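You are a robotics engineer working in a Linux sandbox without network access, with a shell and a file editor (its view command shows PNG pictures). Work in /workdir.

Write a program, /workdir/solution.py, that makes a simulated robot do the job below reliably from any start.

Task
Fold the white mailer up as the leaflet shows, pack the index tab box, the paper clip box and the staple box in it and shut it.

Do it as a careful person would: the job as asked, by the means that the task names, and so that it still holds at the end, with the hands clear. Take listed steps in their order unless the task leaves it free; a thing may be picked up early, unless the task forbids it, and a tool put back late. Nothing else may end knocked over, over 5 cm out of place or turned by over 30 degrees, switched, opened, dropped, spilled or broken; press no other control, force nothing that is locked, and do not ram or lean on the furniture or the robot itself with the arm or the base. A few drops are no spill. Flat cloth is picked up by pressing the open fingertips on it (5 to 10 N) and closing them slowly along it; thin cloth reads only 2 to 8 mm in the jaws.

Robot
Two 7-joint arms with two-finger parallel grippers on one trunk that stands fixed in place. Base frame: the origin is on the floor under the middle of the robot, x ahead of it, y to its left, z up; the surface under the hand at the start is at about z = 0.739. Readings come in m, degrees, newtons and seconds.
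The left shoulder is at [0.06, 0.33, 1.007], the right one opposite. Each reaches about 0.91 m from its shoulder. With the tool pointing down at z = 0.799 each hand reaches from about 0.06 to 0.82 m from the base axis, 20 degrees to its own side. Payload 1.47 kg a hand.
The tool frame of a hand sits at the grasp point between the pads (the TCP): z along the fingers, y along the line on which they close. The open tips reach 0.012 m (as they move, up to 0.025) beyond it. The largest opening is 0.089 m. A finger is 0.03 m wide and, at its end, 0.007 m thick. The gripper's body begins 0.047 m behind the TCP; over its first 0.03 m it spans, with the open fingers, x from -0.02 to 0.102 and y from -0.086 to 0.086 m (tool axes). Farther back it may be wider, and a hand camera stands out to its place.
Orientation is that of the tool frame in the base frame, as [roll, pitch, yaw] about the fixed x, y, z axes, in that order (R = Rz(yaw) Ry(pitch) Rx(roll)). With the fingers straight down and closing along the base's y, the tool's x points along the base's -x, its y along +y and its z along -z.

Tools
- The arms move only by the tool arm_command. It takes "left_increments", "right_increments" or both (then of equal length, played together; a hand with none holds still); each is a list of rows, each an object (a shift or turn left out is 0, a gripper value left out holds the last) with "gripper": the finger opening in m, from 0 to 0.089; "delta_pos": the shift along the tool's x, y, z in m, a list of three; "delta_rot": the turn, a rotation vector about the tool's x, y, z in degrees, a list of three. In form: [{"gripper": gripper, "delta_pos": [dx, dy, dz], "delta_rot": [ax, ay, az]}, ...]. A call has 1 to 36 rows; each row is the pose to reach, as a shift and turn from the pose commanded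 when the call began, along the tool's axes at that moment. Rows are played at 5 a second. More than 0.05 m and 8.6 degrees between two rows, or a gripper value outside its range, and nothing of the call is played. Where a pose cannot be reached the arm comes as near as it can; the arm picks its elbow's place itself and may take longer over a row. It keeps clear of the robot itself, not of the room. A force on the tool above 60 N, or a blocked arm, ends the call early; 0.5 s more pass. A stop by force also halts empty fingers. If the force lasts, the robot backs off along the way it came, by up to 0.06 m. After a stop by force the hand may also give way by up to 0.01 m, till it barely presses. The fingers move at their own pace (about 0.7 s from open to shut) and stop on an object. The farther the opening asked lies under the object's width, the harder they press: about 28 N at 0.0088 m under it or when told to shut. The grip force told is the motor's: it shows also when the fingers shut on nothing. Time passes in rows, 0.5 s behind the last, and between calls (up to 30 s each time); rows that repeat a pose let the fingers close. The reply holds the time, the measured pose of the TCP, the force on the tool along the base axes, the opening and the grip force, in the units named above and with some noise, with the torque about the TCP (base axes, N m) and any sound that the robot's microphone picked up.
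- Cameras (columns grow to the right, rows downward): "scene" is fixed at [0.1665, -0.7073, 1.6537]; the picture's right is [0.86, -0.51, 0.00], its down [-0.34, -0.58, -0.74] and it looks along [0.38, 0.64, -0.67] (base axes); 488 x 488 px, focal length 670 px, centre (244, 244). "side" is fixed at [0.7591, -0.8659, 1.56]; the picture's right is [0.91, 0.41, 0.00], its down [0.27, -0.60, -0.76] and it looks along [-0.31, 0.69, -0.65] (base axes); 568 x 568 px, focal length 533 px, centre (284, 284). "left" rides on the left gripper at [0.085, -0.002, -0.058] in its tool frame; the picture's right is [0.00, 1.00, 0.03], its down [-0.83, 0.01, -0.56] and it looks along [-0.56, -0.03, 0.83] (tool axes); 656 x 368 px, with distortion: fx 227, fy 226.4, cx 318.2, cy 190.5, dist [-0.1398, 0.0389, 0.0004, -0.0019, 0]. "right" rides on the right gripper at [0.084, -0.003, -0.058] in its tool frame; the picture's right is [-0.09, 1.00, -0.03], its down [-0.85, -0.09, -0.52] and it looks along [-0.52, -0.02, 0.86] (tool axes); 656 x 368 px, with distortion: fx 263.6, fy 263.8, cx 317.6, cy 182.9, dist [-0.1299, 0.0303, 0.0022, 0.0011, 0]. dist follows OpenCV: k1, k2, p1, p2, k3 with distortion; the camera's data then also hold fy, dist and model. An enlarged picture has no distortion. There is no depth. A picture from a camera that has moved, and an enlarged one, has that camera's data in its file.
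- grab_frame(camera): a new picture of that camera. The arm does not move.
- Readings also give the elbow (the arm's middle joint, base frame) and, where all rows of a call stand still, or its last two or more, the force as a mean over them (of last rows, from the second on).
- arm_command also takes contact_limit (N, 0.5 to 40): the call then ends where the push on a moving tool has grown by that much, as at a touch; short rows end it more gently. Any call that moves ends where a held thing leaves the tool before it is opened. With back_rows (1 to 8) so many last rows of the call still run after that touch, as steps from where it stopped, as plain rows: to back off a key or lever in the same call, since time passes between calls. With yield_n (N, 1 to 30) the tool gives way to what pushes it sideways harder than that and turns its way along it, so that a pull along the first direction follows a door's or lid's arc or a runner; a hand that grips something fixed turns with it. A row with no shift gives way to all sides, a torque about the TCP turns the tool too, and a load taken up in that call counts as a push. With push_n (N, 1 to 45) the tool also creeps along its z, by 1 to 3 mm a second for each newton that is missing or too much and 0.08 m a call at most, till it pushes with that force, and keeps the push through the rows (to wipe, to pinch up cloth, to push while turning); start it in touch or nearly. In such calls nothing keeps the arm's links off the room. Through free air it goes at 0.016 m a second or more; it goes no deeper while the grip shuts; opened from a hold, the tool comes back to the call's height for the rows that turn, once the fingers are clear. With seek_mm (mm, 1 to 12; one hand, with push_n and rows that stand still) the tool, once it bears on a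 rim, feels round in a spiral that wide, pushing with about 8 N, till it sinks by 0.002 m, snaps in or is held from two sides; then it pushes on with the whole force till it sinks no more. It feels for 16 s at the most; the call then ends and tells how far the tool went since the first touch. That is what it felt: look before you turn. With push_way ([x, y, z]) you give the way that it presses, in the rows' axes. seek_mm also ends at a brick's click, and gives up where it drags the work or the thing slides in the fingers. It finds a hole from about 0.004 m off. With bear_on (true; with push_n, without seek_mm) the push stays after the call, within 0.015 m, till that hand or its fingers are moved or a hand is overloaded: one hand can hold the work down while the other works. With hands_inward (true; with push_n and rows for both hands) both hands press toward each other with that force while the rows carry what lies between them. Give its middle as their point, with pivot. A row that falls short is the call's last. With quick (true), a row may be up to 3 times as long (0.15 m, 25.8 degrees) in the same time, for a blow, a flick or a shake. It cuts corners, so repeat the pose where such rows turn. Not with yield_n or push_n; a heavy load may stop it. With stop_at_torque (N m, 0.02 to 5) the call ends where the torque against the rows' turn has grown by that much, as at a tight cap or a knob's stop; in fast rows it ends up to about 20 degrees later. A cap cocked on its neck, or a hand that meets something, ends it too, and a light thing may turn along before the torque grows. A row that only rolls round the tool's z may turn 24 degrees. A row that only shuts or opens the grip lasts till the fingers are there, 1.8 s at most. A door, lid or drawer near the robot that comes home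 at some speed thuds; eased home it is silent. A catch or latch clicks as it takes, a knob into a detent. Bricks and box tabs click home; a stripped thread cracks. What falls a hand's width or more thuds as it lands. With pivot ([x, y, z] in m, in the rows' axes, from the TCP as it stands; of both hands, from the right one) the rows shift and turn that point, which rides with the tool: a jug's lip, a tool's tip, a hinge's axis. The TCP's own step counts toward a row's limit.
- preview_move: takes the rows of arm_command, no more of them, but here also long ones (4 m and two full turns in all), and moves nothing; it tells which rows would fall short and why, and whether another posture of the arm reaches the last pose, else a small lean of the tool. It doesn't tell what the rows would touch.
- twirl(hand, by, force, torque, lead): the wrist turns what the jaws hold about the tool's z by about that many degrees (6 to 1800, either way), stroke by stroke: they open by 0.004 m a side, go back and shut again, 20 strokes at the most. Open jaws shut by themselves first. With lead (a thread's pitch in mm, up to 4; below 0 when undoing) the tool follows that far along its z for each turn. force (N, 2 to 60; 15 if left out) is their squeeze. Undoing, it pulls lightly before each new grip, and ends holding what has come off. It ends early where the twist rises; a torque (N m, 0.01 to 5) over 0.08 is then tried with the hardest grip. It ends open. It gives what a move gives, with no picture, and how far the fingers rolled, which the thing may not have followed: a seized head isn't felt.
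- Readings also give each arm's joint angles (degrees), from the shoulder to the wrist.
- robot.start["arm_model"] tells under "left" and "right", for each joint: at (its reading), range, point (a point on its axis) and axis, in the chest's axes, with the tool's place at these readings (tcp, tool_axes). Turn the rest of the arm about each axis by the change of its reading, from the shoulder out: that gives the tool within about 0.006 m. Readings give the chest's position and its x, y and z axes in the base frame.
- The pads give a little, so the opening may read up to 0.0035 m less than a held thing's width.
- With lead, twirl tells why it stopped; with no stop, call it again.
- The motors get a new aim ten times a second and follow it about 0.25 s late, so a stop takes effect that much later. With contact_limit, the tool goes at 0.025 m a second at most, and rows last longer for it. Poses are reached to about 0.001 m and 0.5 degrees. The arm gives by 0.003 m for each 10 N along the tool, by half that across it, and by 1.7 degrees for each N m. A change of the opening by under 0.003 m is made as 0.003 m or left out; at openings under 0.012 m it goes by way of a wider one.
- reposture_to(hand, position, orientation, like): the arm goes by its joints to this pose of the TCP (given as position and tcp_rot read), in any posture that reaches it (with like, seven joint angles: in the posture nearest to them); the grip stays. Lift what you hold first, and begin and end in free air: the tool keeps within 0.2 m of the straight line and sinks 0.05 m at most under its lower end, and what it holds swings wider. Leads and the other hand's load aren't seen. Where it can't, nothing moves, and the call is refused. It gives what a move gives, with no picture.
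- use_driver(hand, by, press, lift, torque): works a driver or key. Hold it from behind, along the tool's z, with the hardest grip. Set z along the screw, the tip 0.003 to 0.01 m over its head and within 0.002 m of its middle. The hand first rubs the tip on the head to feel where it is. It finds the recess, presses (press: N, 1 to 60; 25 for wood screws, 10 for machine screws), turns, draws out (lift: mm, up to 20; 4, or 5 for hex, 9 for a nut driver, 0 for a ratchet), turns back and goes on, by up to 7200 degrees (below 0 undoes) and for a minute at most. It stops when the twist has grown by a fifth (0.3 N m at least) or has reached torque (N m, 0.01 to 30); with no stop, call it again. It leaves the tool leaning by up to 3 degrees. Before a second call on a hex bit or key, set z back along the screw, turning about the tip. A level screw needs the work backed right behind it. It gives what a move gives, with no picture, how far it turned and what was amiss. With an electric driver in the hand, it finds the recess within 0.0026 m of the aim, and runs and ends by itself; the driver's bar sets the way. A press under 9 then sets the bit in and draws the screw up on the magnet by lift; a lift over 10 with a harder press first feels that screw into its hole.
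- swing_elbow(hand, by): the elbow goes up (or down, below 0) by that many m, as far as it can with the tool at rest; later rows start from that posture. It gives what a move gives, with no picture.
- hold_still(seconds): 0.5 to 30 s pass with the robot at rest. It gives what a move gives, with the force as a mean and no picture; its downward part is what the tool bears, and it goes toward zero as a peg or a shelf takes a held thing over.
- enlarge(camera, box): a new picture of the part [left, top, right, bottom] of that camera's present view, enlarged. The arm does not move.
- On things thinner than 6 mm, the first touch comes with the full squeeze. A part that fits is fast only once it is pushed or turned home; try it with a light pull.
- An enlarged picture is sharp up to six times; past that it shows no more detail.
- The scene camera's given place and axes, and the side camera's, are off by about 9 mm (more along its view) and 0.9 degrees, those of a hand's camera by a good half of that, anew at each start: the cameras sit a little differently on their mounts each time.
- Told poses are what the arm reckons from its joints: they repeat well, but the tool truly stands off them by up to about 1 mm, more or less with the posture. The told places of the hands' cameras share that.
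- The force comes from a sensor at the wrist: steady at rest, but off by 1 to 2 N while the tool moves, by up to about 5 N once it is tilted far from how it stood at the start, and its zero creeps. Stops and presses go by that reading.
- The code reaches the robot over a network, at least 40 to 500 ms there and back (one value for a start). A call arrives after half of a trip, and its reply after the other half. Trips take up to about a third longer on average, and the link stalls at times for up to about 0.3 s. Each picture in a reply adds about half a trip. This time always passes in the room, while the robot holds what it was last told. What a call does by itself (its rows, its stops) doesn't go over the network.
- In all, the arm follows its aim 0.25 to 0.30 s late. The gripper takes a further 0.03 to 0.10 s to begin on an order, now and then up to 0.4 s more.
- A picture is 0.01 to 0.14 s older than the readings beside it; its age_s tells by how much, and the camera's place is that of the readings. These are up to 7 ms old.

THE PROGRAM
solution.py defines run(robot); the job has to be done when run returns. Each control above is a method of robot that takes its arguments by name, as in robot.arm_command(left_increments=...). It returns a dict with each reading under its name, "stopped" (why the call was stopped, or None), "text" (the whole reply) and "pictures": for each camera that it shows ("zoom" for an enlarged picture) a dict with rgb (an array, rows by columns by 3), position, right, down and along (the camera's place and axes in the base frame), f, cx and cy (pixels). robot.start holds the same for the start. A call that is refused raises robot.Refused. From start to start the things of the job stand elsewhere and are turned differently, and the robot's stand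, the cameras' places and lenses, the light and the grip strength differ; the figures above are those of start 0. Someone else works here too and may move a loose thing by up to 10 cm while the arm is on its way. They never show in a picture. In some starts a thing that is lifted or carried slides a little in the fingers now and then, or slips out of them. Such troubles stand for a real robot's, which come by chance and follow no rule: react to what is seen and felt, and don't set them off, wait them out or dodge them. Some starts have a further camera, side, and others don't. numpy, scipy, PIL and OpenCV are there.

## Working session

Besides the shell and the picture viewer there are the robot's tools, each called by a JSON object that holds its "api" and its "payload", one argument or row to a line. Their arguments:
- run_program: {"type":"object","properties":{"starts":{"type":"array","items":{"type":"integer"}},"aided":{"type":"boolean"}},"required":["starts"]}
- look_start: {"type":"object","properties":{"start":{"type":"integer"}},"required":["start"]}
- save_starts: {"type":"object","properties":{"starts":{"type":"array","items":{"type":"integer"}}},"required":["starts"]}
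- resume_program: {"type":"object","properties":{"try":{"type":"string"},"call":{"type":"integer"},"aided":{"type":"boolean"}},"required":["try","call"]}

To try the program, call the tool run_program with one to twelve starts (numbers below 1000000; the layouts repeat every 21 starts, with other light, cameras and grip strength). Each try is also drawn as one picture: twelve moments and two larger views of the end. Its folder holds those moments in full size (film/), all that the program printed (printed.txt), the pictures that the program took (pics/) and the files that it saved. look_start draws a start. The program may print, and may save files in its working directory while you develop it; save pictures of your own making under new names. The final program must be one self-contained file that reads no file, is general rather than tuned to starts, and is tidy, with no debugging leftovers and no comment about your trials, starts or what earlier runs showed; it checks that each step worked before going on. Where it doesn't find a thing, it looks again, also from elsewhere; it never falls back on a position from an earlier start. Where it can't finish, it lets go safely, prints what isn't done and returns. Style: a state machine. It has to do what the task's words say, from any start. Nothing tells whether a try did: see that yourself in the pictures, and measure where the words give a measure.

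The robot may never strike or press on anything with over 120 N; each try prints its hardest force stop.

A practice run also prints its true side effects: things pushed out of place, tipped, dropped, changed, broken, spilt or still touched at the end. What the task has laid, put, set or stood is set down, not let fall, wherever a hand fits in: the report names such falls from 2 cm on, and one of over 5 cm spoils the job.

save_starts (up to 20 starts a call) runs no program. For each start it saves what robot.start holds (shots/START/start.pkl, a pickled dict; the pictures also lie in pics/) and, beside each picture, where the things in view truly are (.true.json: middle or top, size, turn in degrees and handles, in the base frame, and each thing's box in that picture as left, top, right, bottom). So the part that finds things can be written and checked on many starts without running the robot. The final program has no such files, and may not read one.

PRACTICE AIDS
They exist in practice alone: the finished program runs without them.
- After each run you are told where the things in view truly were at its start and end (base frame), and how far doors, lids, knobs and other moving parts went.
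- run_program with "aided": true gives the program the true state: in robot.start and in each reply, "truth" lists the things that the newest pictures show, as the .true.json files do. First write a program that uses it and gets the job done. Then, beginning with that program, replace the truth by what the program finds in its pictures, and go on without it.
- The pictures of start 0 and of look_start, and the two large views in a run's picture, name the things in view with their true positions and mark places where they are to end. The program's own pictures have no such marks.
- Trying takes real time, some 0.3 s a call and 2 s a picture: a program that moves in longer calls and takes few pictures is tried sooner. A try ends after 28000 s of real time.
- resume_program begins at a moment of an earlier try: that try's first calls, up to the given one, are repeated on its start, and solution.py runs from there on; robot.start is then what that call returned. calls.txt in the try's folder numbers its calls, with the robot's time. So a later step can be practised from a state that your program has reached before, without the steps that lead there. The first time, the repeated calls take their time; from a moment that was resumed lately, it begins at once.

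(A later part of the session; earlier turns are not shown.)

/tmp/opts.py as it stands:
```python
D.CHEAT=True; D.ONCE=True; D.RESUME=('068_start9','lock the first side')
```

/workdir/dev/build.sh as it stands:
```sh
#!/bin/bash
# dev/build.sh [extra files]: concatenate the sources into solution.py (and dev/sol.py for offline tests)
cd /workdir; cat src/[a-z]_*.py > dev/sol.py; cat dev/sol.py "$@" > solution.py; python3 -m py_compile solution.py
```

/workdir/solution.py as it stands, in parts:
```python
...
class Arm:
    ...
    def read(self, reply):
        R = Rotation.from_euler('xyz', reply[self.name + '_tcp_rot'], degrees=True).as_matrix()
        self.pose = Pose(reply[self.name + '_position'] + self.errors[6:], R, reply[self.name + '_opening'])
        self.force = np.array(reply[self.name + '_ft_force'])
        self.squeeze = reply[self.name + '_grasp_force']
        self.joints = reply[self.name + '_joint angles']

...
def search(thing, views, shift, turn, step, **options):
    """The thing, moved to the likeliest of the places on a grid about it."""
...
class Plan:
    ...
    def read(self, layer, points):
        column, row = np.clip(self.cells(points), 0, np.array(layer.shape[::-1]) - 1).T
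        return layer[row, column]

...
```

```bash
cd /workdir && cat src/c_model.py && cat src/i_run.py && cat dev/wrap.py dev/mk.sh
```

```text
# ---------------------------------------------------------------- the things

BOARD = 0.003
SPACING = 0.004                         # between the points that stand for an edge
BOX_SIZES = {'index tab box': (0.090, 0.050, 0.016), 'paper clip box': (0.070, 0.046, 0.017),
             'staple box': (0.066, 0.038, 0.016)}
BOX_HUES = {'index tab box': (-0.3, 0.95), 'paper clip box': (-0.75, -0.65), 'staple box': (0.7, 0)}


def along_edges(corners):
    """Points along a line through the corners, and the line's direction at each."""
    points, ways = [], []
    for a, b in zip(corners, corners[1:]):
        count = max(1, int(norm(b - a) / SPACING))
        points += [a + (b - a) * (i + 0.5) / count for i in range(count)]
        ways += [unit(b - a)] * count
    return np.array(points), np.array(ways)


class Panel:
    """A panel of the flat blank. Its corners, in mm, begin with the two ends of its hinge."""

    def __init__(self, parent, corners):
        corners = np.c_[corners, np.zeros(len(corners))] / 1000
        if np.cross(corners[1] - corners[0], corners[2] - corners[1])[2] < 0:
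            corners = np.roll(corners[::-1], 2, axis=0)
        self.parent, self.corners = parent, corners
        self.hull = ConvexHull(corners[:, :2]).equations
        self.crease = along_edges(corners[:2])
        self.cut = along_edges(np.roll(corners, -1, axis=0))

    def covers(self, points, margin=0):
< truncated lines 123-141 >
...        ('outer', 'base', [(93, 55), (93, -55), (158.5, -55), (158.5, 55)]),
                ('rim', ('outer', side), [(158.5, 52), (158.5, -52), (165, -52), (165, 52)]),
                ('inner', ('rim', side), [(165, 51.5), (165, -51.5), (229.4, -49), (229.4, 49)]),
                ('wing', 'lid', [(82.5, 217), (82.5, 121), (103, 127.5), (119, 138.7), (130.7, 152.7),
                                 (138.3, 165.5), (138.3, 197)])):
            panels[name, side] = Panel(parent, np.array(corners) * (side, 1))
    for name, panel in panels.items():
        for child in panels.values():
            if child.parent == name:
                free = ~child.covers(panel.cut[0], 0.0005)
                panel.cut = panel.cut[0][free], panel.cut[1][free]
    return panels


PANELS = lay_out_blank()


class Thing:
    """Something that stands on a level surface. Its state holds all that pictures can tell."""

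    def __init__(self, x, y, z, yaw):
        self.state = dict(x=x, y=y, z=z, yaw=yaw)

    def __getitem__(self, key):
        return self.state[key]

    def altered(self, changes):
        other = copy(self)
        other.state = {**self.state, **changes}
        return other

    @property
    def origin(self):
        return np.array([self['x'], self['y'], self['z']])

    @property
    def axes(self):
        return rot(UP, self['yaw'])

    def to_base(self, points):
        return self.origin + np.asarray(points) @ self.axes.T

    def to_own(self, points):
        return (points - self.origin) @ self.axes

    def pose(self, point, R, g=0, spot=(0, 0, 0), side=1):
        """The pose that puts a spot, measured from between the fingertips, at one's own point.

        For side -1 it is the mirror image of that pose."""
        tcp = point - R @ (UP * tip_length(g) + spot)
        return Pose(self.to_base(tcp * (side, 1, 1)), self.axes @ mirror(side, R), g)

    def outline(self):
        return self.edges()[0][:, :2]


class Mailer(Thing):
    """Its state also holds each panel's fold angle."""

    def __init__(self, x, y, z, yaw):
        super().__init__(x, y, z, yaw)
        self.state.update(dict.fromkeys(PANELS, 0))

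    def frames(self):
        """For each panel, the turn and shift from the flat blank to the base frame."""
        frames = {None: (self.axes, self.origin + UP * BOARD / 2)}
        for name, panel in PANELS.items():
            R, t = frames[panel.parent]
            turn = rot(panel.crease[1][0], self[name])
            frames[name] = R @ turn, t + R @ (panel.corners[0] - turn @ panel.corners[0])
        return frames

    def edges(self):
        """Points in the middle of the board along all cuts and creases, with direction and normal."""
        frames, parts = self.frames(), []
        for name, panel in PANELS.items():
            R, t = frames[name]
            halfway = unit(R[:, 2] + frames[panel.parent][0][:, 2] * 1.001)
            for (points, ways), normal in (panel.cut, R[:, 2]), (panel.crease, halfway):
                parts.append((points @ R.T + t, ways @ R.T, np.tile(normal, (len(points), 1))))
        return [np.concatenate(column) for column in zip(*parts)]

    def hides(self, points, eye):
        hidden = np.zeros(len(points), bool)
        frames = self.frames()
        for name, panel in PANELS.items():
            R, t = frames[name]
            a, b = (points - t) @ R, (eye - t) @ R
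            hidden |= (a[:, 2] * b[2] < 0) & panel.covers(a + (b - a) * a[:, 2:] / (a[:, 2:] - b[2] + 1e-12))
        return hidden

    def sight(self, eye, only=PANELS):
        """Which edge points show, their direction, and the near and far side of the cut face."""
        points, ways, normals = self.edges()
        counts = [len(line[0]) for panel in PANELS.values() for line in (panel.cut, panel.crease)]
        is_cut = np.repeat([True, False] * len(PANELS), counts)
        wanted = np.repeat([name in only and shows for name in PANELS for shows in (True, self[name] > 40)], counts)
        face = normals * np.sign(np.sum((eye - points) * normals, axis=1))[:, None] * BOARD / 2
        open_cut = is_cut & (np.sum((eye - points) * np.cross(ways, normals), axis=1) > 0)
        near, far = points + face, points + face * np.where(open_cut, -1, 1)[:, None]
        wanted[wanted] = ~self.hides(near[wanted], eye)
        return wanted, ways, near, far


class SmallBox(Thing):
    """Its x axis runs along its length."""

    def __init__(self, name, x, y, z, yaw):
        super().__init__(x, y, z, yaw)
        self.name = name
        self.state.update(scale=1, height=BOX_SIZES[name][2])

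    @property
    def size(self):
        return np.r_[np.array(BOX_SIZES[self.name][:2]) * self['scale'], self['height']]

    def edges(self):
        """Points along the twelve edges, with direction and the normals of the two faces."""
        parts = []
        for (way, u, v, count), i, j in product(((X, Y, UP, 14), (Y, X, UP, 9), (UP, X, Y, 3)), SIDES, SIDES):
            points = np.outer((np.arange(count) + 0.5) / count - 0.5, way) + (i * u + j * v + UP) / 2
            parts.append([self.to_base(points * self.size)]
                         + [np.tile(self.axes @ w, (count, 1)) for w in (way, i * u, j * v)])
        return [np.concatenate(column) for column in zip(*parts)]

    def sight(self, eye):
        """Which edge points make up the outline, their direction, and points just outside them."""
        points, ways, *normals = self.edges()
        first, second = (np.sum((eye - points) * normal, axis=1) > 0 for normal in normals)
        return first ^ second, ways, points, points + sum(normals) * 1e-4


# ---------------------------------------------------------------- the state machine

State = namedtuple('State', 'action then')
STATES = {
    'find the things': State(lambda scene, hands: scene.survey(), 'make room'),
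    'make room': State(make_room, 'place the blank'),
    'place the blank': State(place_blank, 'calibrate'),
    'calibrate': State(calibrate, 'lift the front wall'),
    'lift the front wall': State(lift_front, 'lift the back wall'),
    'lift the back wall': State(lift_back, 'fold the back wall'),
    'fold the back wall': State(fold_back, 'fold the front wall'),
    'fold the front wall': State(fold_front, 'fold the first ears'),
    'fold the first ears': State(partial(fold_ears, side=-1), 'fold the other ears'),
    'fold the other ears': State(partial(fold_ears, side=1), 'lock the first side'),
    'lock the first side': State(fold_first_side, 'lock the other side'),
    'lock the other side': State(fold_second_side, 'place the tray'),
    'place the tray': State(place_tray, 'pack the index tab box'),
    'pack the index tab box': State(partial(pack, name='index tab box'), 'pack the paper clip box'),
    'pack the paper clip box': State(partial(pack, name='paper clip box'), 'pack the staple box'),
    'pack the staple box': State(partial(pack, name='staple box'), 'fold the wings'),
    'fold the wings': State(fold_wings, 'tuck the flap in'),
    'tuck the flap in': State(tuck_in, 'press the lid home'),
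    'press the lid home': State(press_lid, None),
}


def run(robot):
    hands = Hands(robot)
    scene = Scene(hands)
    state = 'find the things'
    while state:
        STATES[state].action(scene, hands)
        state = STATES[state].then


# ================= DEV WRAPPER (never in the final program)
import pickle, traceback, time, glob, sys
class D: T={}; was={}; n=0; f=None; seen=[]; t=0; looks=[]; state=''; scene=None; CHEAT=False; RESUME=None; UNTIL=None; ONCE=False
def log(*a): print(*a,file=D.f,flush=True)
def fmt(v,k=1): return ' '.join('%.*f'%(k,x) for x in v)
TN={'front wall':'front','back wall':'back','lid':'lid','tuck flap':'tuck'}
for _s,_k in((1,'right '),(-1,'left ')): TN.update({_k+a:(b,_s) for a,b in(('front ear','front ear'),('back ear','back ear'),('outer wall','outer'),('wall top','rim'),('inner wall','inner'),('lid wing','wing'))})
def short(k): return k if isinstance(k,str) else ''.join(w[0] for w in k[0].split())+'+-'[k[1]<0]
def true_state():
    t=D.T.get('white mailer')
    if not t: return {}
    return dict(x=t['centre'][0],y=t['centre'][1],yaw=t['yaw'],**{}) | {TN[k]:v['now'] for k,v in D.T.items() if k in TN}
class Spy:
    def __init__(s,r): s.r=r; s.start=r.start; s.Refused=r.Refused; s.note(r.start)
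    def note(s,r):
        D.t=r.get('time',D.t); D.seen=[]
        for t in r.get('truth',[]): k=t['name'].replace('white mailer ',''); D.T[k]=t; D.seen.append(k)
    def __getattr__(s,name):
        def call(**kw):
            try: r=getattr(s.r,name)(**kw)
            except s.Refused as e: log('  REFUSED',name,str(e)[:150]); raise
            D.n+=1; s.note(r)
            if name=='grab_frame': return r
            fr=[f for f in traceback.extract_stack() if f.name not in('call','command','play','go','fly','take')][-1]
            msg='#%d t=%.0f %s'%(D.n,D.t,fr.name); m=D.scene and D.scene.mailer
            for h in('left','right'):
                if h+'_increments' in kw or kw.get('hand')==h:
                    R=Rotation.from_euler('xyz',r[h+'_tcp_rot'],degrees=True).as_matrix(); tip=np.array(r[h+'_position'])+(D.scene.hands[1 if h=='left' else -1].errors[6:] if D.scene else 0)+R[:,2]*tip_length(r[h+'_opening']); F=np.array(r[h+'_ft_force'])
                    msg+=' %s(%s) F(%s)'%(h[0].upper(),fmt((m.to_own(tip) if m else tip)*1000),fmt(F@m.axes if m else F,0))+(' o%.1f'%(r[h+'_opening']*1000)+('/%.0f'%r[h+'_grasp_force'] if r[h+'_grasp_force']>.5 else '') if r[h+'_opening']>.0004 else '')
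            ex=' '.join(l for l in r['text'].split('\n') if not l.startswith(('left_','right_','chest','time','left joints','right joints','stops so far')))
            for u,v in(('the force on the tool changed by as much as was asked','TOUCH'),("; the commanded pose now lies on the row's line, as far along as the tool got",''),('hand out of reach, approached as far as the arm can','SHORT'),(' (1 is at the shoulder)',''),('; the commanded pose is now the measured one','')): ex=ex.replace(u,v)
            ch=[]
            for k,v in true_state().items():
                if abs(v-D.was.get(k,0))>(.0015 if k in('x','y') else 1.5): D.was[k]=v; ch.append('%s=%.0f'%(short(k),v*1000 if k in('x','y') else v))
            for k in BOX_SIZES:
                if k in D.T and norm(np.subtract(D.T[k]['centre'],D.was.get(k,0)))>.0015: D.was[k]=D.T[k]['centre']; ch.append('%s(%s y%d t%d)'%(k[:3],fmt(np.array(D.was[k])*1000,0),D.T[k]['yaw'],D.T[k]['tilt']))
            log(msg,ex[:160],'|',*ch)
            return r
        return call
def _wrap():
    look,locate,check,locate_box=Hands.look,Scene.locate,Scene.check,Scene.locate_box
    def look2(s,*sides):
        V=look(s,*sides); m=D.scene.mailer
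        D.looks.append(dict(n=D.n,state=D.state,views=[(v.picture,v.errors.copy(),[tuple(h) for h in v.hands]) for v in V],prior=m and dict(m.state),true=true_state(),T=dict(D.T),boxes={k:dict(b.state) for k,b in D.scene.boxes.items()}))
        return V
    def diff(s):
        t=true_state(); m=s.mailer
        if not t: return fmt([m['x']*1000,m['y']*1000,m['yaw']])+' '+' '.join('%s=%.0f'%(short(k),m[k]) for k in PANELS if abs(m[k]-D.was.get(k,0))>3 and not D.was.update({k:m[k]}))
        return 'err(%s) '%fmt([(m['x']-t['x'])*1000,(m['y']-t['y'])*1000,wrap(m['yaw']-t['yaw'])])+' '.join('%s=%.0f/%.0f'%(short(k),m[k],t[k]) for k in PANELS if k in t and abs(m[k]-t[k])>4)
    def cheat(s):
        t=true_state(); m=s.mailer
        if D.CHEAT: m.state.update({k:v for k,v in t.items() if abs(wrap(m[k]-v))>(.003 if k in('x','y') else 2 if k=='yaw' else 8)})
    def locate2(s,*a,**k):
        try: r=locate(s,*a,**k)
        except Failure:
            log('  LOOK%d FAILED'%(len(D.looks)-1))
            if not D.CHEAT: raise
            r=0
        log('  look%d %.2f'%(len(D.looks)-1,agreement(s.mailer,s.views)),diff(s)); cheat(s); return r
    def check2(s,folds,*a,**k):
        try: check(s,folds,*a,**k)
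        except Failure as e:
            log('  CHECK FAILED',e)
            if not D.CHEAT: raise
        log('  check',*['%s=%.0f'%(short(k),s.mailer[k]) for k in folds],diff(s)); cheat(s)
        if D.CHEAT and any(not v[1]-5<=s.mailer[k]<=v[2]+5 for k,v in folds.items()): raise Failure('truly out of range')
    def box2(s,name,views):
        r=locate_box(s,name,views); b=s.boxes[name]; t=D.T.get(name)
        log('  box%d'%(len(D.looks)-1),name[:5],r,'%.2f'%sureness(b,views,s.mailer),fmt(b.origin*1000,0),t and 'err(%s) %.1f size %s'%(fmt((b.origin-t['centre'])[:2]*1000),wrap(2*(b['yaw']-t['yaw']))/2,fmt((b.size-t['size'])*1000))); return r
    Hands.look,Scene.locate,Scene.check,Scene.locate_box=look2,locate2,check2,box2
    def spy(name,action):
        def act(scene,hands):
            D.scene=scene; D.state=name
            if D.RESUME:
                if name!=D.RESUME[1]: return
                S=pickle.load(open('/workdir/runs/%s/state_%s.pkl'%(D.RESUME[0],name),'rb')); D.RESUME=None; D.n=S['n']
                scene.mailer=Mailer(0,0,0,0).altered(S['mailer']); scene.boxes={k:SmallBox(k,0,0,0,0).altered(v) for k,v in S['boxes'].items()}; scene.packed=[scene.boxes[k] for k in S['packed']]
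                scene.plan=Plan(scene.mailer['z'],0.005); scene.margin=S['margin']
                for side,(mount,aim,on) in S['arms'].items(): hands[side].errors[:len(mount)]=mount; hands[side].aim=Pose(*aim); hands[side].bearing_on=on
            log('==',name,'call',D.n,'t=%.0f'%D.t,*([fmt(a.errors*np.repeat([1e3,1,1e3],3))+' |' for a in hands.arms.values()] if name in('calibrate','lift the front wall') else []))
            if scene.mailer and not glob.glob('state_%s.pkl'%name): pickle.dump(dict(n=D.n,mailer=scene.mailer.state,boxes={k:b.state for k,b in scene.boxes.items()},packed=[b.name for b in scene.packed],margin=scene.margin,arms={s:(hands[s].errors,tuple(hands[s].aim),hands[s].bearing_on) for s in SIDES}),open('state_%s.pkl'%name,'wb'))
            if name==D.UNTIL: raise KeyboardInterrupt
            try: return action(scene,hands)
            except Failure as e:
                log('!! FAILURE',name,':',e)
                if D.ONCE: raise KeyboardInterrupt
                raise
        return act
    for k,v in STATES.items(): STATES[k]=v._replace(action=spy(k,v.action))
_run=run
def run(robot):
    D.f=open('log.txt','w'); _wrap(); t0=time.time()
    try: _run(Spy(robot)); log('== END')
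    except KeyboardInterrupt: pass
    except Failure: pass
    except Exception: log('!! CRASH',traceback.format_exc()[-900:])
    finally:
        log('== time %.0f real %.0f cpu %.0f'%(D.t,time.time()-t0,time.process_time()))
        for L in D.looks: L['views']=[({**p,'rgb':cv2.imencode('.png',p['rgb'])[1]},m,h) for p,m,h in L['views']]
        pickle.dump(D.looks,open('looks.pkl','wb'))
#!/bin/bash
# dev build: dev/mk.sh "D.CHEAT=True; ..."
echo "$1" > /tmp/opts.py; /workdir/dev/build.sh /workdir/dev/wrap.py /tmp/opts.py
```

```bash
cd /workdir && ls runs | tail -12; for r in 068_start1 068_start9 070_start9 072_start9; do echo "=== $r"; grep -E "lock_side|== lock|FAIL" runs/$r/log.txt | cut -c1-170 | tail -42; done
```

```text
063_start12
064_start3
065_start12
066_start3
067_start1
068_start1
068_start12
068_start9
069_start12
070_start9
071_start9
072_start9
=== 068_start1
== lock the first side call 201 t=343
  LOOK29 FAILED
#231 t=401 lock_side L(81.9 -13.4 28.4) F(-1 0 2) o22.9/1  | y=-7 yaw=84 front=90 be+=90 i+=73 r+=90 fe+=91
#232 t=402 lock_side L(80.6 -12.0 13.7) F(-1 1 1) o34.3  | i+=70 o+=89
#233 t=403 lock_side L(88.5 -12.5 14.1) F(2 1 4) o9.2/28  | i+=110 r+=70
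#234 t=406 lock_side L(88.5 -12.5 14.1) F(3 2 8) o9.2/28  |
#235 t=408 lock_side L(88.5 -12.3 14.7) F(-0 0 0) o35.2  | i+=108 r+=71
#236 t=410 lock_side L(88.6 -12.0 74.7) F(-0 -0 -0)  | i+=106 r+=73
#237 t=413 lock_side L(87.1 -12.0 71.4) F(-1 3 31) heard: click, click | i+=88 r+=93
#238 t=415 lock_side L(88.8 -12.1 89.4) F(-0 -0 0)  |
== lock the other side call 242 t=417
#268 t=467 lock_side R(-83.1 -16.6 29.7) F(-0 -0 -0) o23.1/3 stopped in row 8 (right hand): the held thing left the tool | i-=135 r-=22 fe-=90 be-=90
#269 t=468 lock_side R(-82.8 -16.9 29.1) F(-1 1 6) o23.1/3  | y=-3
#270 t=469 lock_side R(-80.2 -12.5 9.9) F(1 0 -0) o34.1/1  | r-=18
#271 t=470 lock_side R(-88.6 -12.5 9.6) F(-3 -0 0) o9.2/28  | i-=122 r-=57
#272 t=472 lock_side R(-88.6 -12.7 8.9) F(-4 1 5) o9.2/28  | i-=120 r-=59
#273 t=475 lock_side R(-89.0 -12.9 9.5) F(1 -0 0) o35.2/1  | r-=46
#274 t=478 lock_side R(-88.1 -12.5 72.0) F(-0 -0 1)  | i-=86 r-=33 fe-=88 o-=50
#275 t=480 lock_side R(-88.1 -12.5 68.8) F(-1 3 31)  | i-=87
#276 t=482 lock_side R(-89.0 -12.4 86.1) F(-0 0 0)  | i-=78 r-=31 fe-=90
!! FAILURE lock the other side : the tabs did not click home
=== 068_start9
== lock the first side call 183 t=310
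#214 t=359 lock_side L(81.5 -17.3 33.3) F(2 2 12) o24.4/3  | yaw=86 be+=92 front=91 fe+=92 r+=16 i+=138
#215 t=360 lock_side L(77.9 -13.2 12.9) F(-1 0 4) o34.5  |
#216 t=361 lock_side L(84.4 -13.3 12.0) F(-2 -1 4) o18.4/21  | r+=39 i+=130
#217 t=363 lock_side L(84.1 -12.1 9.5) F(-2 2 -1) o23.2/1  | be+=90 fe+=90 i+=128
#218 t=364 lock_side L(88.3 -11.5 8.8) F(-3 2 0) o11.5/21  | r+=51 i+=126
#219 t=365 lock_side L(88.6 -12.6 9.5) F(-1 0 -0) o17.3/1  | i+=122
#220 t=367 lock_side L(89.8 -11.9 9.3) F(1 0 0) o9.2/20  | r+=57
#221 t=369 lock_side L(89.8 -11.9 9.0) F(2 1 4) o9.2/21  | i+=121
#222 t=372 lock_side L(89.6 -11.7 8.3) F(-1 -0 1) o35.7  | r+=49 i+=118
#223 t=375 lock_side L(87.1 -11.9 70.6) F(-0 -0 0)  | be-=93 fe-=85 o+=36 r+=34 i+=91
#224 t=377 lock_side L(86.9 -11.9 68.8) F(1 4 34)  |
#225 t=379 lock_side L(87.5 -11.7 85.8) F(-0 0 0)  | yaw=88 o+=38 r+=31 i+=78
!! FAILURE lock the first side : the tabs did not click home
=== 070_start9
== lock the first side call 183 t=310
#214 t=358 lock_side L(64.1 -15.3 71.6) F(1 0 6)  | i+=35 r+=64 o+=90
#215 t=362 lock_side L(75.5 -13.9 65.4) F(0 -1 1) o72.9  | i+=31 r+=52 o+=88
#216 t=364 lock_side L(82.5 -13.7 25.4) F(-0 -1 1) o23.7/1 stopped in row 7 (left hand): the held thing left the tool | fe-=88 be-=96 i+=91 r+=71 front=88
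#217 t=365 lock_side L(82.5 -14.0 25.3) F(-0 2 3) o23.7  |
#218 t=367 lock_side L(80.1 -11.9 9.5) F(-2 0 -0) o34.5/1  | i+=90
#219 t=369 lock_side L(87.8 -13.1 9.6) F(1 1 0) o9.7/20  | y=-33 i+=111 r+=69 front=86 o+=90
#220 t=371 lock_side L(87.4 -12.4 8.7) F(0 -1 4) o9.2/20  | fe-=90
#221 t=372 lock_side L(88.0 -10.7 6.0) F(-2 1 -0) o35.7  | be-=98 i+=103 r+=65
#222 t=375 lock_side L(90.5 -13.1 70.6) F(2 -0 0) o11.3/19  | x=575 y=-23 o-=8 fe-=80 be-=82 i+=122 r+=53
#223 t=378 lock_side L(92.8 -6.2 46.3) F(1 -2 4) o9.7/16  | x=571 y=-28 yaw=89 o-=1 be-=84 i+=119 r+=60
#224 t=380 lock_side L(88.9 -13.0 85.6) F(1 -1 0) o12.4/20  | x=575 y=-18 yaw=87 o-=11 fe-=77 be-=80 i+=125 r+=45
!! FAILURE lock the first side : the tabs did not click home
=== 072_start9
== lock the first side call 183 t=310
#214 t=357 lock_side L(69.3 12.4 76.5) F(2 -1 5)  | i+=38 r+=61 o+=90 lid=0
#215 t=360 lock_side L(79.5 13.2 72.1) F(1 0 1) o72.9  | i+=31 r+=48
#216 t=362 lock_side L(82.6 13.8 32.3) F(-1 1 2) o23.2  | i+=95 r+=67 back=91
#217 t=364 lock_side L(80.0 13.1 21.9) F(1 4 6) o34.5/1  | i+=91 o+=88
#218 t=365 lock_side L(89.4 12.5 21.5) F(5 2 8) o9.2/21  | i+=115 r+=65 o+=90
#219 t=366 lock_side L(88.6 12.3 21.1) F(-2 0 4) o13.6  | i+=111
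#220 t=368 lock_side L(88.2 9.8 17.6) F(2 10 22) o13.1  | i+=107 r+=70
#221 t=369 lock_side L(89.1 9.7 17.8) F(2 4 16) o10.3/21  | i+=110
#222 t=371 lock_side L(87.8 7.6 15.5) F(2 12 39) o13.1  |
#223 t=373 lock_side L(89.3 10.1 23.0) F(-0 -1 6) o50.4  | i+=92 r+=66
#224 t=374 lock_side L(90.4 14.2 92.5) F(-0 -0 -0) o50.4  | i+=63 r+=40 o+=51
!! FAILURE lock the first side : the tabs did not click home
```

```bash
cd /workdir && ls runs/070_start9 | head -30; f=$(ls runs/070_start9/*.py | head -1); awk '/^def at_side|^def round_hinge/{p=1} /^def grip_wall/{p=0} p' $f; sed -n 1,200p src/e_scene.py
```

```text
calls.txt
film
film.png
log.txt
looks.pkl
pics
printed.txt
solution.py
state_lock the first side.pkl
def round_hinge(mailer, side, z, angle, radius, lean=40, g=0):
    """The inner fingertip at a place about the side's lower or upper hinge, which is at height z."""
    point = [0.093 + radius * cos(angle), -0.014, z + radius * sin(angle)]
    return pad_pose(mailer, point, rot(Y, lean) @ hand_axes(-90, 7, -90), -X, g, side)


def raise_side(scene, hands, side):
    """Take a side up on shut fingers. They keep near its edge, so that only the lowest crease yields."""
    at = partial(round_hinge, scene.mailer, side, 0)
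    hands.fly({side: [at(30, 0.17, g=hands[side].aim.g), at(19, 0.187), at(10, 0.18)]})
    hands.go(side, at(3, 0.157), at(2.8, 0.147), at(3, 0.136), at(8.5, 0.1305), at(19, 0.127), at(29, 0.125),
             *(at(angle, 0.122) for angle in range(40, 101, 12)), at(89, 0.091), step=0.014)
    scene.mailer.state.update({('rim', side): 5, ('inner', side): 22})
    scene.check({('outer', side): (88, 65, 115)})


def lock_side(scene, hands, side):
    """Roll the inner wall over the ears, pinch it upright and press its tabs into their slots."""
    arm, wall = hands[side], partial(astride, scene.mailer, side)
    at = partial(round_hinge, scene.mailer, side, 0.067)
    # only a push close to it folds the first of the two creases on top
    hands.go(side, *(at(angle, 0.02 + angle * 0.00004) for angle in range(100, 181, 16)), at(180, 0.028))
    hands.go(side, at(160, 0.04, 26), *(at(152, 0.05, 12, g) for g in (0, 0.013, 0.023, 0.033, 0.043, 0.053, 0.063, 0.073)),
             at(165, 0.052, 25, 0.073))
    hands.go(side, *(roll_pose(scene.mailer, side, *key)
                     for key in ((180, 25, 0.048), (198, 12), (210, 8), (225, 4), (240, 0), (252, 0))))
    hands.heard, thickness = '', 0.024
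    hands.go(side, wall(0.08, 0.025, 0.034), wall(0.08, 0.01, 0.034))
    for _ in range(7):
        hands.go(side, *[wall(0.0945 - max(thickness - 0.008, 0.0095) / 2, 0.01, 0)] * 2)
        thickness = arm.pose.g
        if thickness < 0.0105:
            break
        hands.go(side, wall(0.0945 - thickness / 2, 0.01, thickness + 0.005))
    hands.go(side, arm.shifted(arm.give(-UP * 25)), arm.shifted(arm.give(-UP * 6)), step=0.005)
    hands.go(side, arm.shifted(0, 0.035))
    hands.go(side, wall(0.088, 0.085, 0.035), wall(0.088, 0.085, 0), wall(0.088, 0.071, 0))
    hands.go(side, arm.shifted(arm.give(-UP * 42)), step=0.003)
    hands.go(side, wall(0.088, 0.071, 0), wall(0.088, 0.086, 0))
    scene.mailer.state.update({'front': 90, 'back': 90, ('front ear', side): 90, ('back ear', side): 90,
                               ('outer', side): 90, ('rim', side): 93, ('inner', side): 87})
    if 'click' not in hands.heard:
        raise Failure('the tabs did not click home')




class Scene:
    """What is known of the mailer, the boxes and the desk, kept up to date from pictures."""
    VIEWPOINTS = [((0.48, 0.25, 1.08), (0, 25, 180)), ((0.56, 0.2, 1.03), (75, 15, 230)),
                  ((0.55, 0.3, 1.02), (-70, 45, 130)), ((0.55, 0.17, 1.0), (0, 0, 0)),
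                  ((0.62, 0.2, 1.08), (0, 50, 180)), ((0.42, 0.45, 1.05), (30, 30, 200))]
    SURE = 0.65

    def __init__(self, hands):
        self.hands = hands
        self.mailer = self.plan = self.margin = None
        self.boxes, self.packed, self.views = {}, [], []

    def look_round(self):
        """Take the hands from one high viewpoint to the next; yields all views so far."""
        self.views = []
        for place, axes in self.VIEWPOINTS:
            poses = {side: Pose(np.multiply(place, (1, side, 1)), hand_axes(*np.multiply(axes, (side, 1, side))), 0)
                     for side in SIDES}
            if self.views:
                self.hands.fly({side: [pose] for side, pose in poses.items()})
            else:
                for side, pose in poses.items():
                    self.hands.unwind(side, pose)
            self.views = self.views + self.hands.look(*SIDES)
            yield self.views

    def survey(self):
        """Find everything. The flat blank also shows how the cameras sit and how high the desk is."""
        for views in self.look_round():
            if len(views) < 8:
                continue
            mailer = self.mailer = find_blank(views[:2] + views[6:], 0.74)
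            fit(mailer, views, dict(x=0.02, y=0.02, z=0.01, yaw=3), (12, 8, 5, 3, 1.5, 1.5),
                [self.hands[side].errors for side in SIDES])
            self.boxes = {name: find_box(SmallBox(name, 0, 0, mailer['z'], 0), views, mailer) for name in BOX_SIZES}
            if min(agreement(mailer, views), *(sureness(box, views, mailer) for box in self.boxes.values())) > self.SURE:
                self.plan = Plan(mailer['z'], 0.005)
                self.margin = desk_margin(self.plan, views, mailer, self.boxes.values())
                return
        raise Failure('the flat mailer and the three boxes were not all found')

    def locate(self, unsure=()):
        """Look how the mailer lies and is folded. Returns how far it is from where it was thought to be."""
        self.views = self.hands.look(*SIDES)
        found = find_mailer(self.mailer, self.views, unsure)
        if agreement(found, self.views) < self.SURE:
            raise Failure('the mailer is not seen as it should be')
        moved = norm(found.to_base(X / 10) - self.mailer.to_base(X / 10))
        self.mailer.state.update(found.state)
        return moved

    def check(self, folds):
        """Look whether panels stand as they should. folds: name -> (likely, least, greatest) angle."""
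        self.mailer.state.update({name: angles[0] for name, angles in folds.items()})
        self.locate(folds)
        for name, (_, least, greatest) in folds.items():
            if not least <= self.mailer[name] <= greatest:
                raise Failure('the panel %s stands at %d degrees' % (name, self.mailer[name]))

    def locate_box(self, name, views):
        """Whether these views show a box for sure; its place is then brought up to date."""
        box = find_box(self.boxes[name], views, self.mailer)
        if sureness(box, views, self.mailer) > self.SURE:
            self.boxes[name] = box
        return self.boxes[name] is box

    def approach(self, ways):
        """Fly along ways(), and follow the mailer if it has been moved in the meantime."""
        self.hands.fly(ways())
        for _ in range(3):
            if self.locate() < 0.005:
                return
            self.hands.fly({side: way[-1:] for side, way in ways().items()})
        raise Failure('the mailer does not keep still')

    def headroom(self):
        """The height at which a hand passes over everything."""
        return self.mailer['z'] + (0.28 if self.mailer['back'] > 20 else 0.18)

    def rise(self):
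        top = self.headroom()
        ways = {side: [arm.drawn_in(arm.shifted(UP * (top - arm.aim.p[2])))]
                for side, arm in self.hands.arms.items() if arm.aim.p[2] < top - 0.01}
        if ways:
            self.hands.fly(ways)

    def turn_hands(self, poses):
        """Turn the hands as in these poses, high up and each out on its own side."""
        def outside(side, pose):
            place = pose.p[0], side * max(side * pose.p[1], 0.26), self.headroom()
            return self.hands[side].drawn_in(pose._replace(p=np.array(place)))

        self.rise()
        self.hands.fly({side: [outside(side, arm.aim)] for side, arm in self.hands.arms.items()})
        for side, pose in poses.items():
            self.hands.unwind(side, outside(side, pose))

    def ready(self, side):
        """Where a hand waits beside the mailer, clear of all panels and with a good view of them."""
        return self.mailer.pose([0.21, -0.07, 0.12], hand_axes(-90, 45, 0), side=side)
```

```bash
cd /workdir
PYTHONPATH=dev python3 - <<'EOF'
import re
old=open('runs/070_start9/solution.py').read()
def fn(name):
    m=re.search(r'^def %s\(.*?(?=^def |^class |^# ---)'%name,old,re.S|re.M); return m.group(0)
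for n in ('roll_pose','astride','grip_wall','place_tray'): print(fn(n))
EOF
cat dev/ed.py
```

```text
def roll_pose(mailer, side, angle, lean, radius=0.05):
    """One finger keeps the outer wall upright while the other holds the inner wall at an angle."""
    top = np.array([0.093, 0.067])
    rim = 90 + np.interp(angle, (90, 210, 270), (5, 20, 60))
    normal, closing = np.array([sin(angle), -cos(angle)]), np.array([-cos(lean), sin(lean)])
    x, z = inner = (top + 0.0065 * np.array([cos(rim), sin(rim)]) + radius * np.array([cos(angle), sin(angle)])
                    + normal * (BOARD / 2 + 0.005 * max(0, -normal @ closing)))
    g = max((inner - top) @ closing + BOARD / 2, (top[0] - x + BOARD / 2) / cos(lean))
    return pad_pose(mailer, [x, -0.014, z], rot(Y, lean) @ hand_axes(-90, 7, -90), -X, g, side)



def astride(mailer, side, x, z, g):
    """The jaws across a side wall."""
    return mailer.pose([x, -0.012, z], hand_axes(-90, 7, -90), g, side=side)



def grip_wall(scene, hands, side, force):
    wall = partial(astride, scene.mailer, side, 0.09)
    hands.go(side, wall(0.085, 0.035), wall(0.04, 0.035), wall(0.04, 0), wall(0.04, 0))
    hands.go(side, hands[side].shifted(hands[side].give(-UP * force)), step=0.005)



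def place_tray(scene, hands):
    """Draw the tray nearer, where both hands reach round the lid."""
    mailer = scene.mailer
    hands.lift_off(1, 0.002)
    mailer.state.update(x=0.45, y=0, yaw=WORK_YAW)
    wall = partial(astride, mailer, 1, 0.09)
    hands.go(1, wall(0.042, 0), wall(0.04, 0), wall(0.04, 0.035), wall(0.09, 0.035))
    hands.fly({1: [scene.ready(1)]})
    scene.locate()



import glob
def sub(old,new,count=1):
    hit=[f for f in glob.glob('/workdir/src/*.py')+['/workdir/dev/wrap.py'] if old in open(f).read()]
    assert len(hit)==1,(hit,old)
    s=open(hit[0]).read(); assert count==0 or s.count(old)==count,(s.count(old),old)
    open(hit[0],'w').write(s.replace(old,new))
def between(a,b,new):
    """Replace from the start of a up to the start of b (None: end of file)."""
    hit=[f for f in glob.glob('/workdir/src/*.py') if a in open(f).read()]
    assert len(hit)==1,(hit,a)
    s=open(hit[0]).read(); assert s.count(a)==1,a; i=s.index(a); j=s.index(b,i+1) if b else len(s)
    open(hit[0],'w').write(s[:i]+new+s[j:])
```

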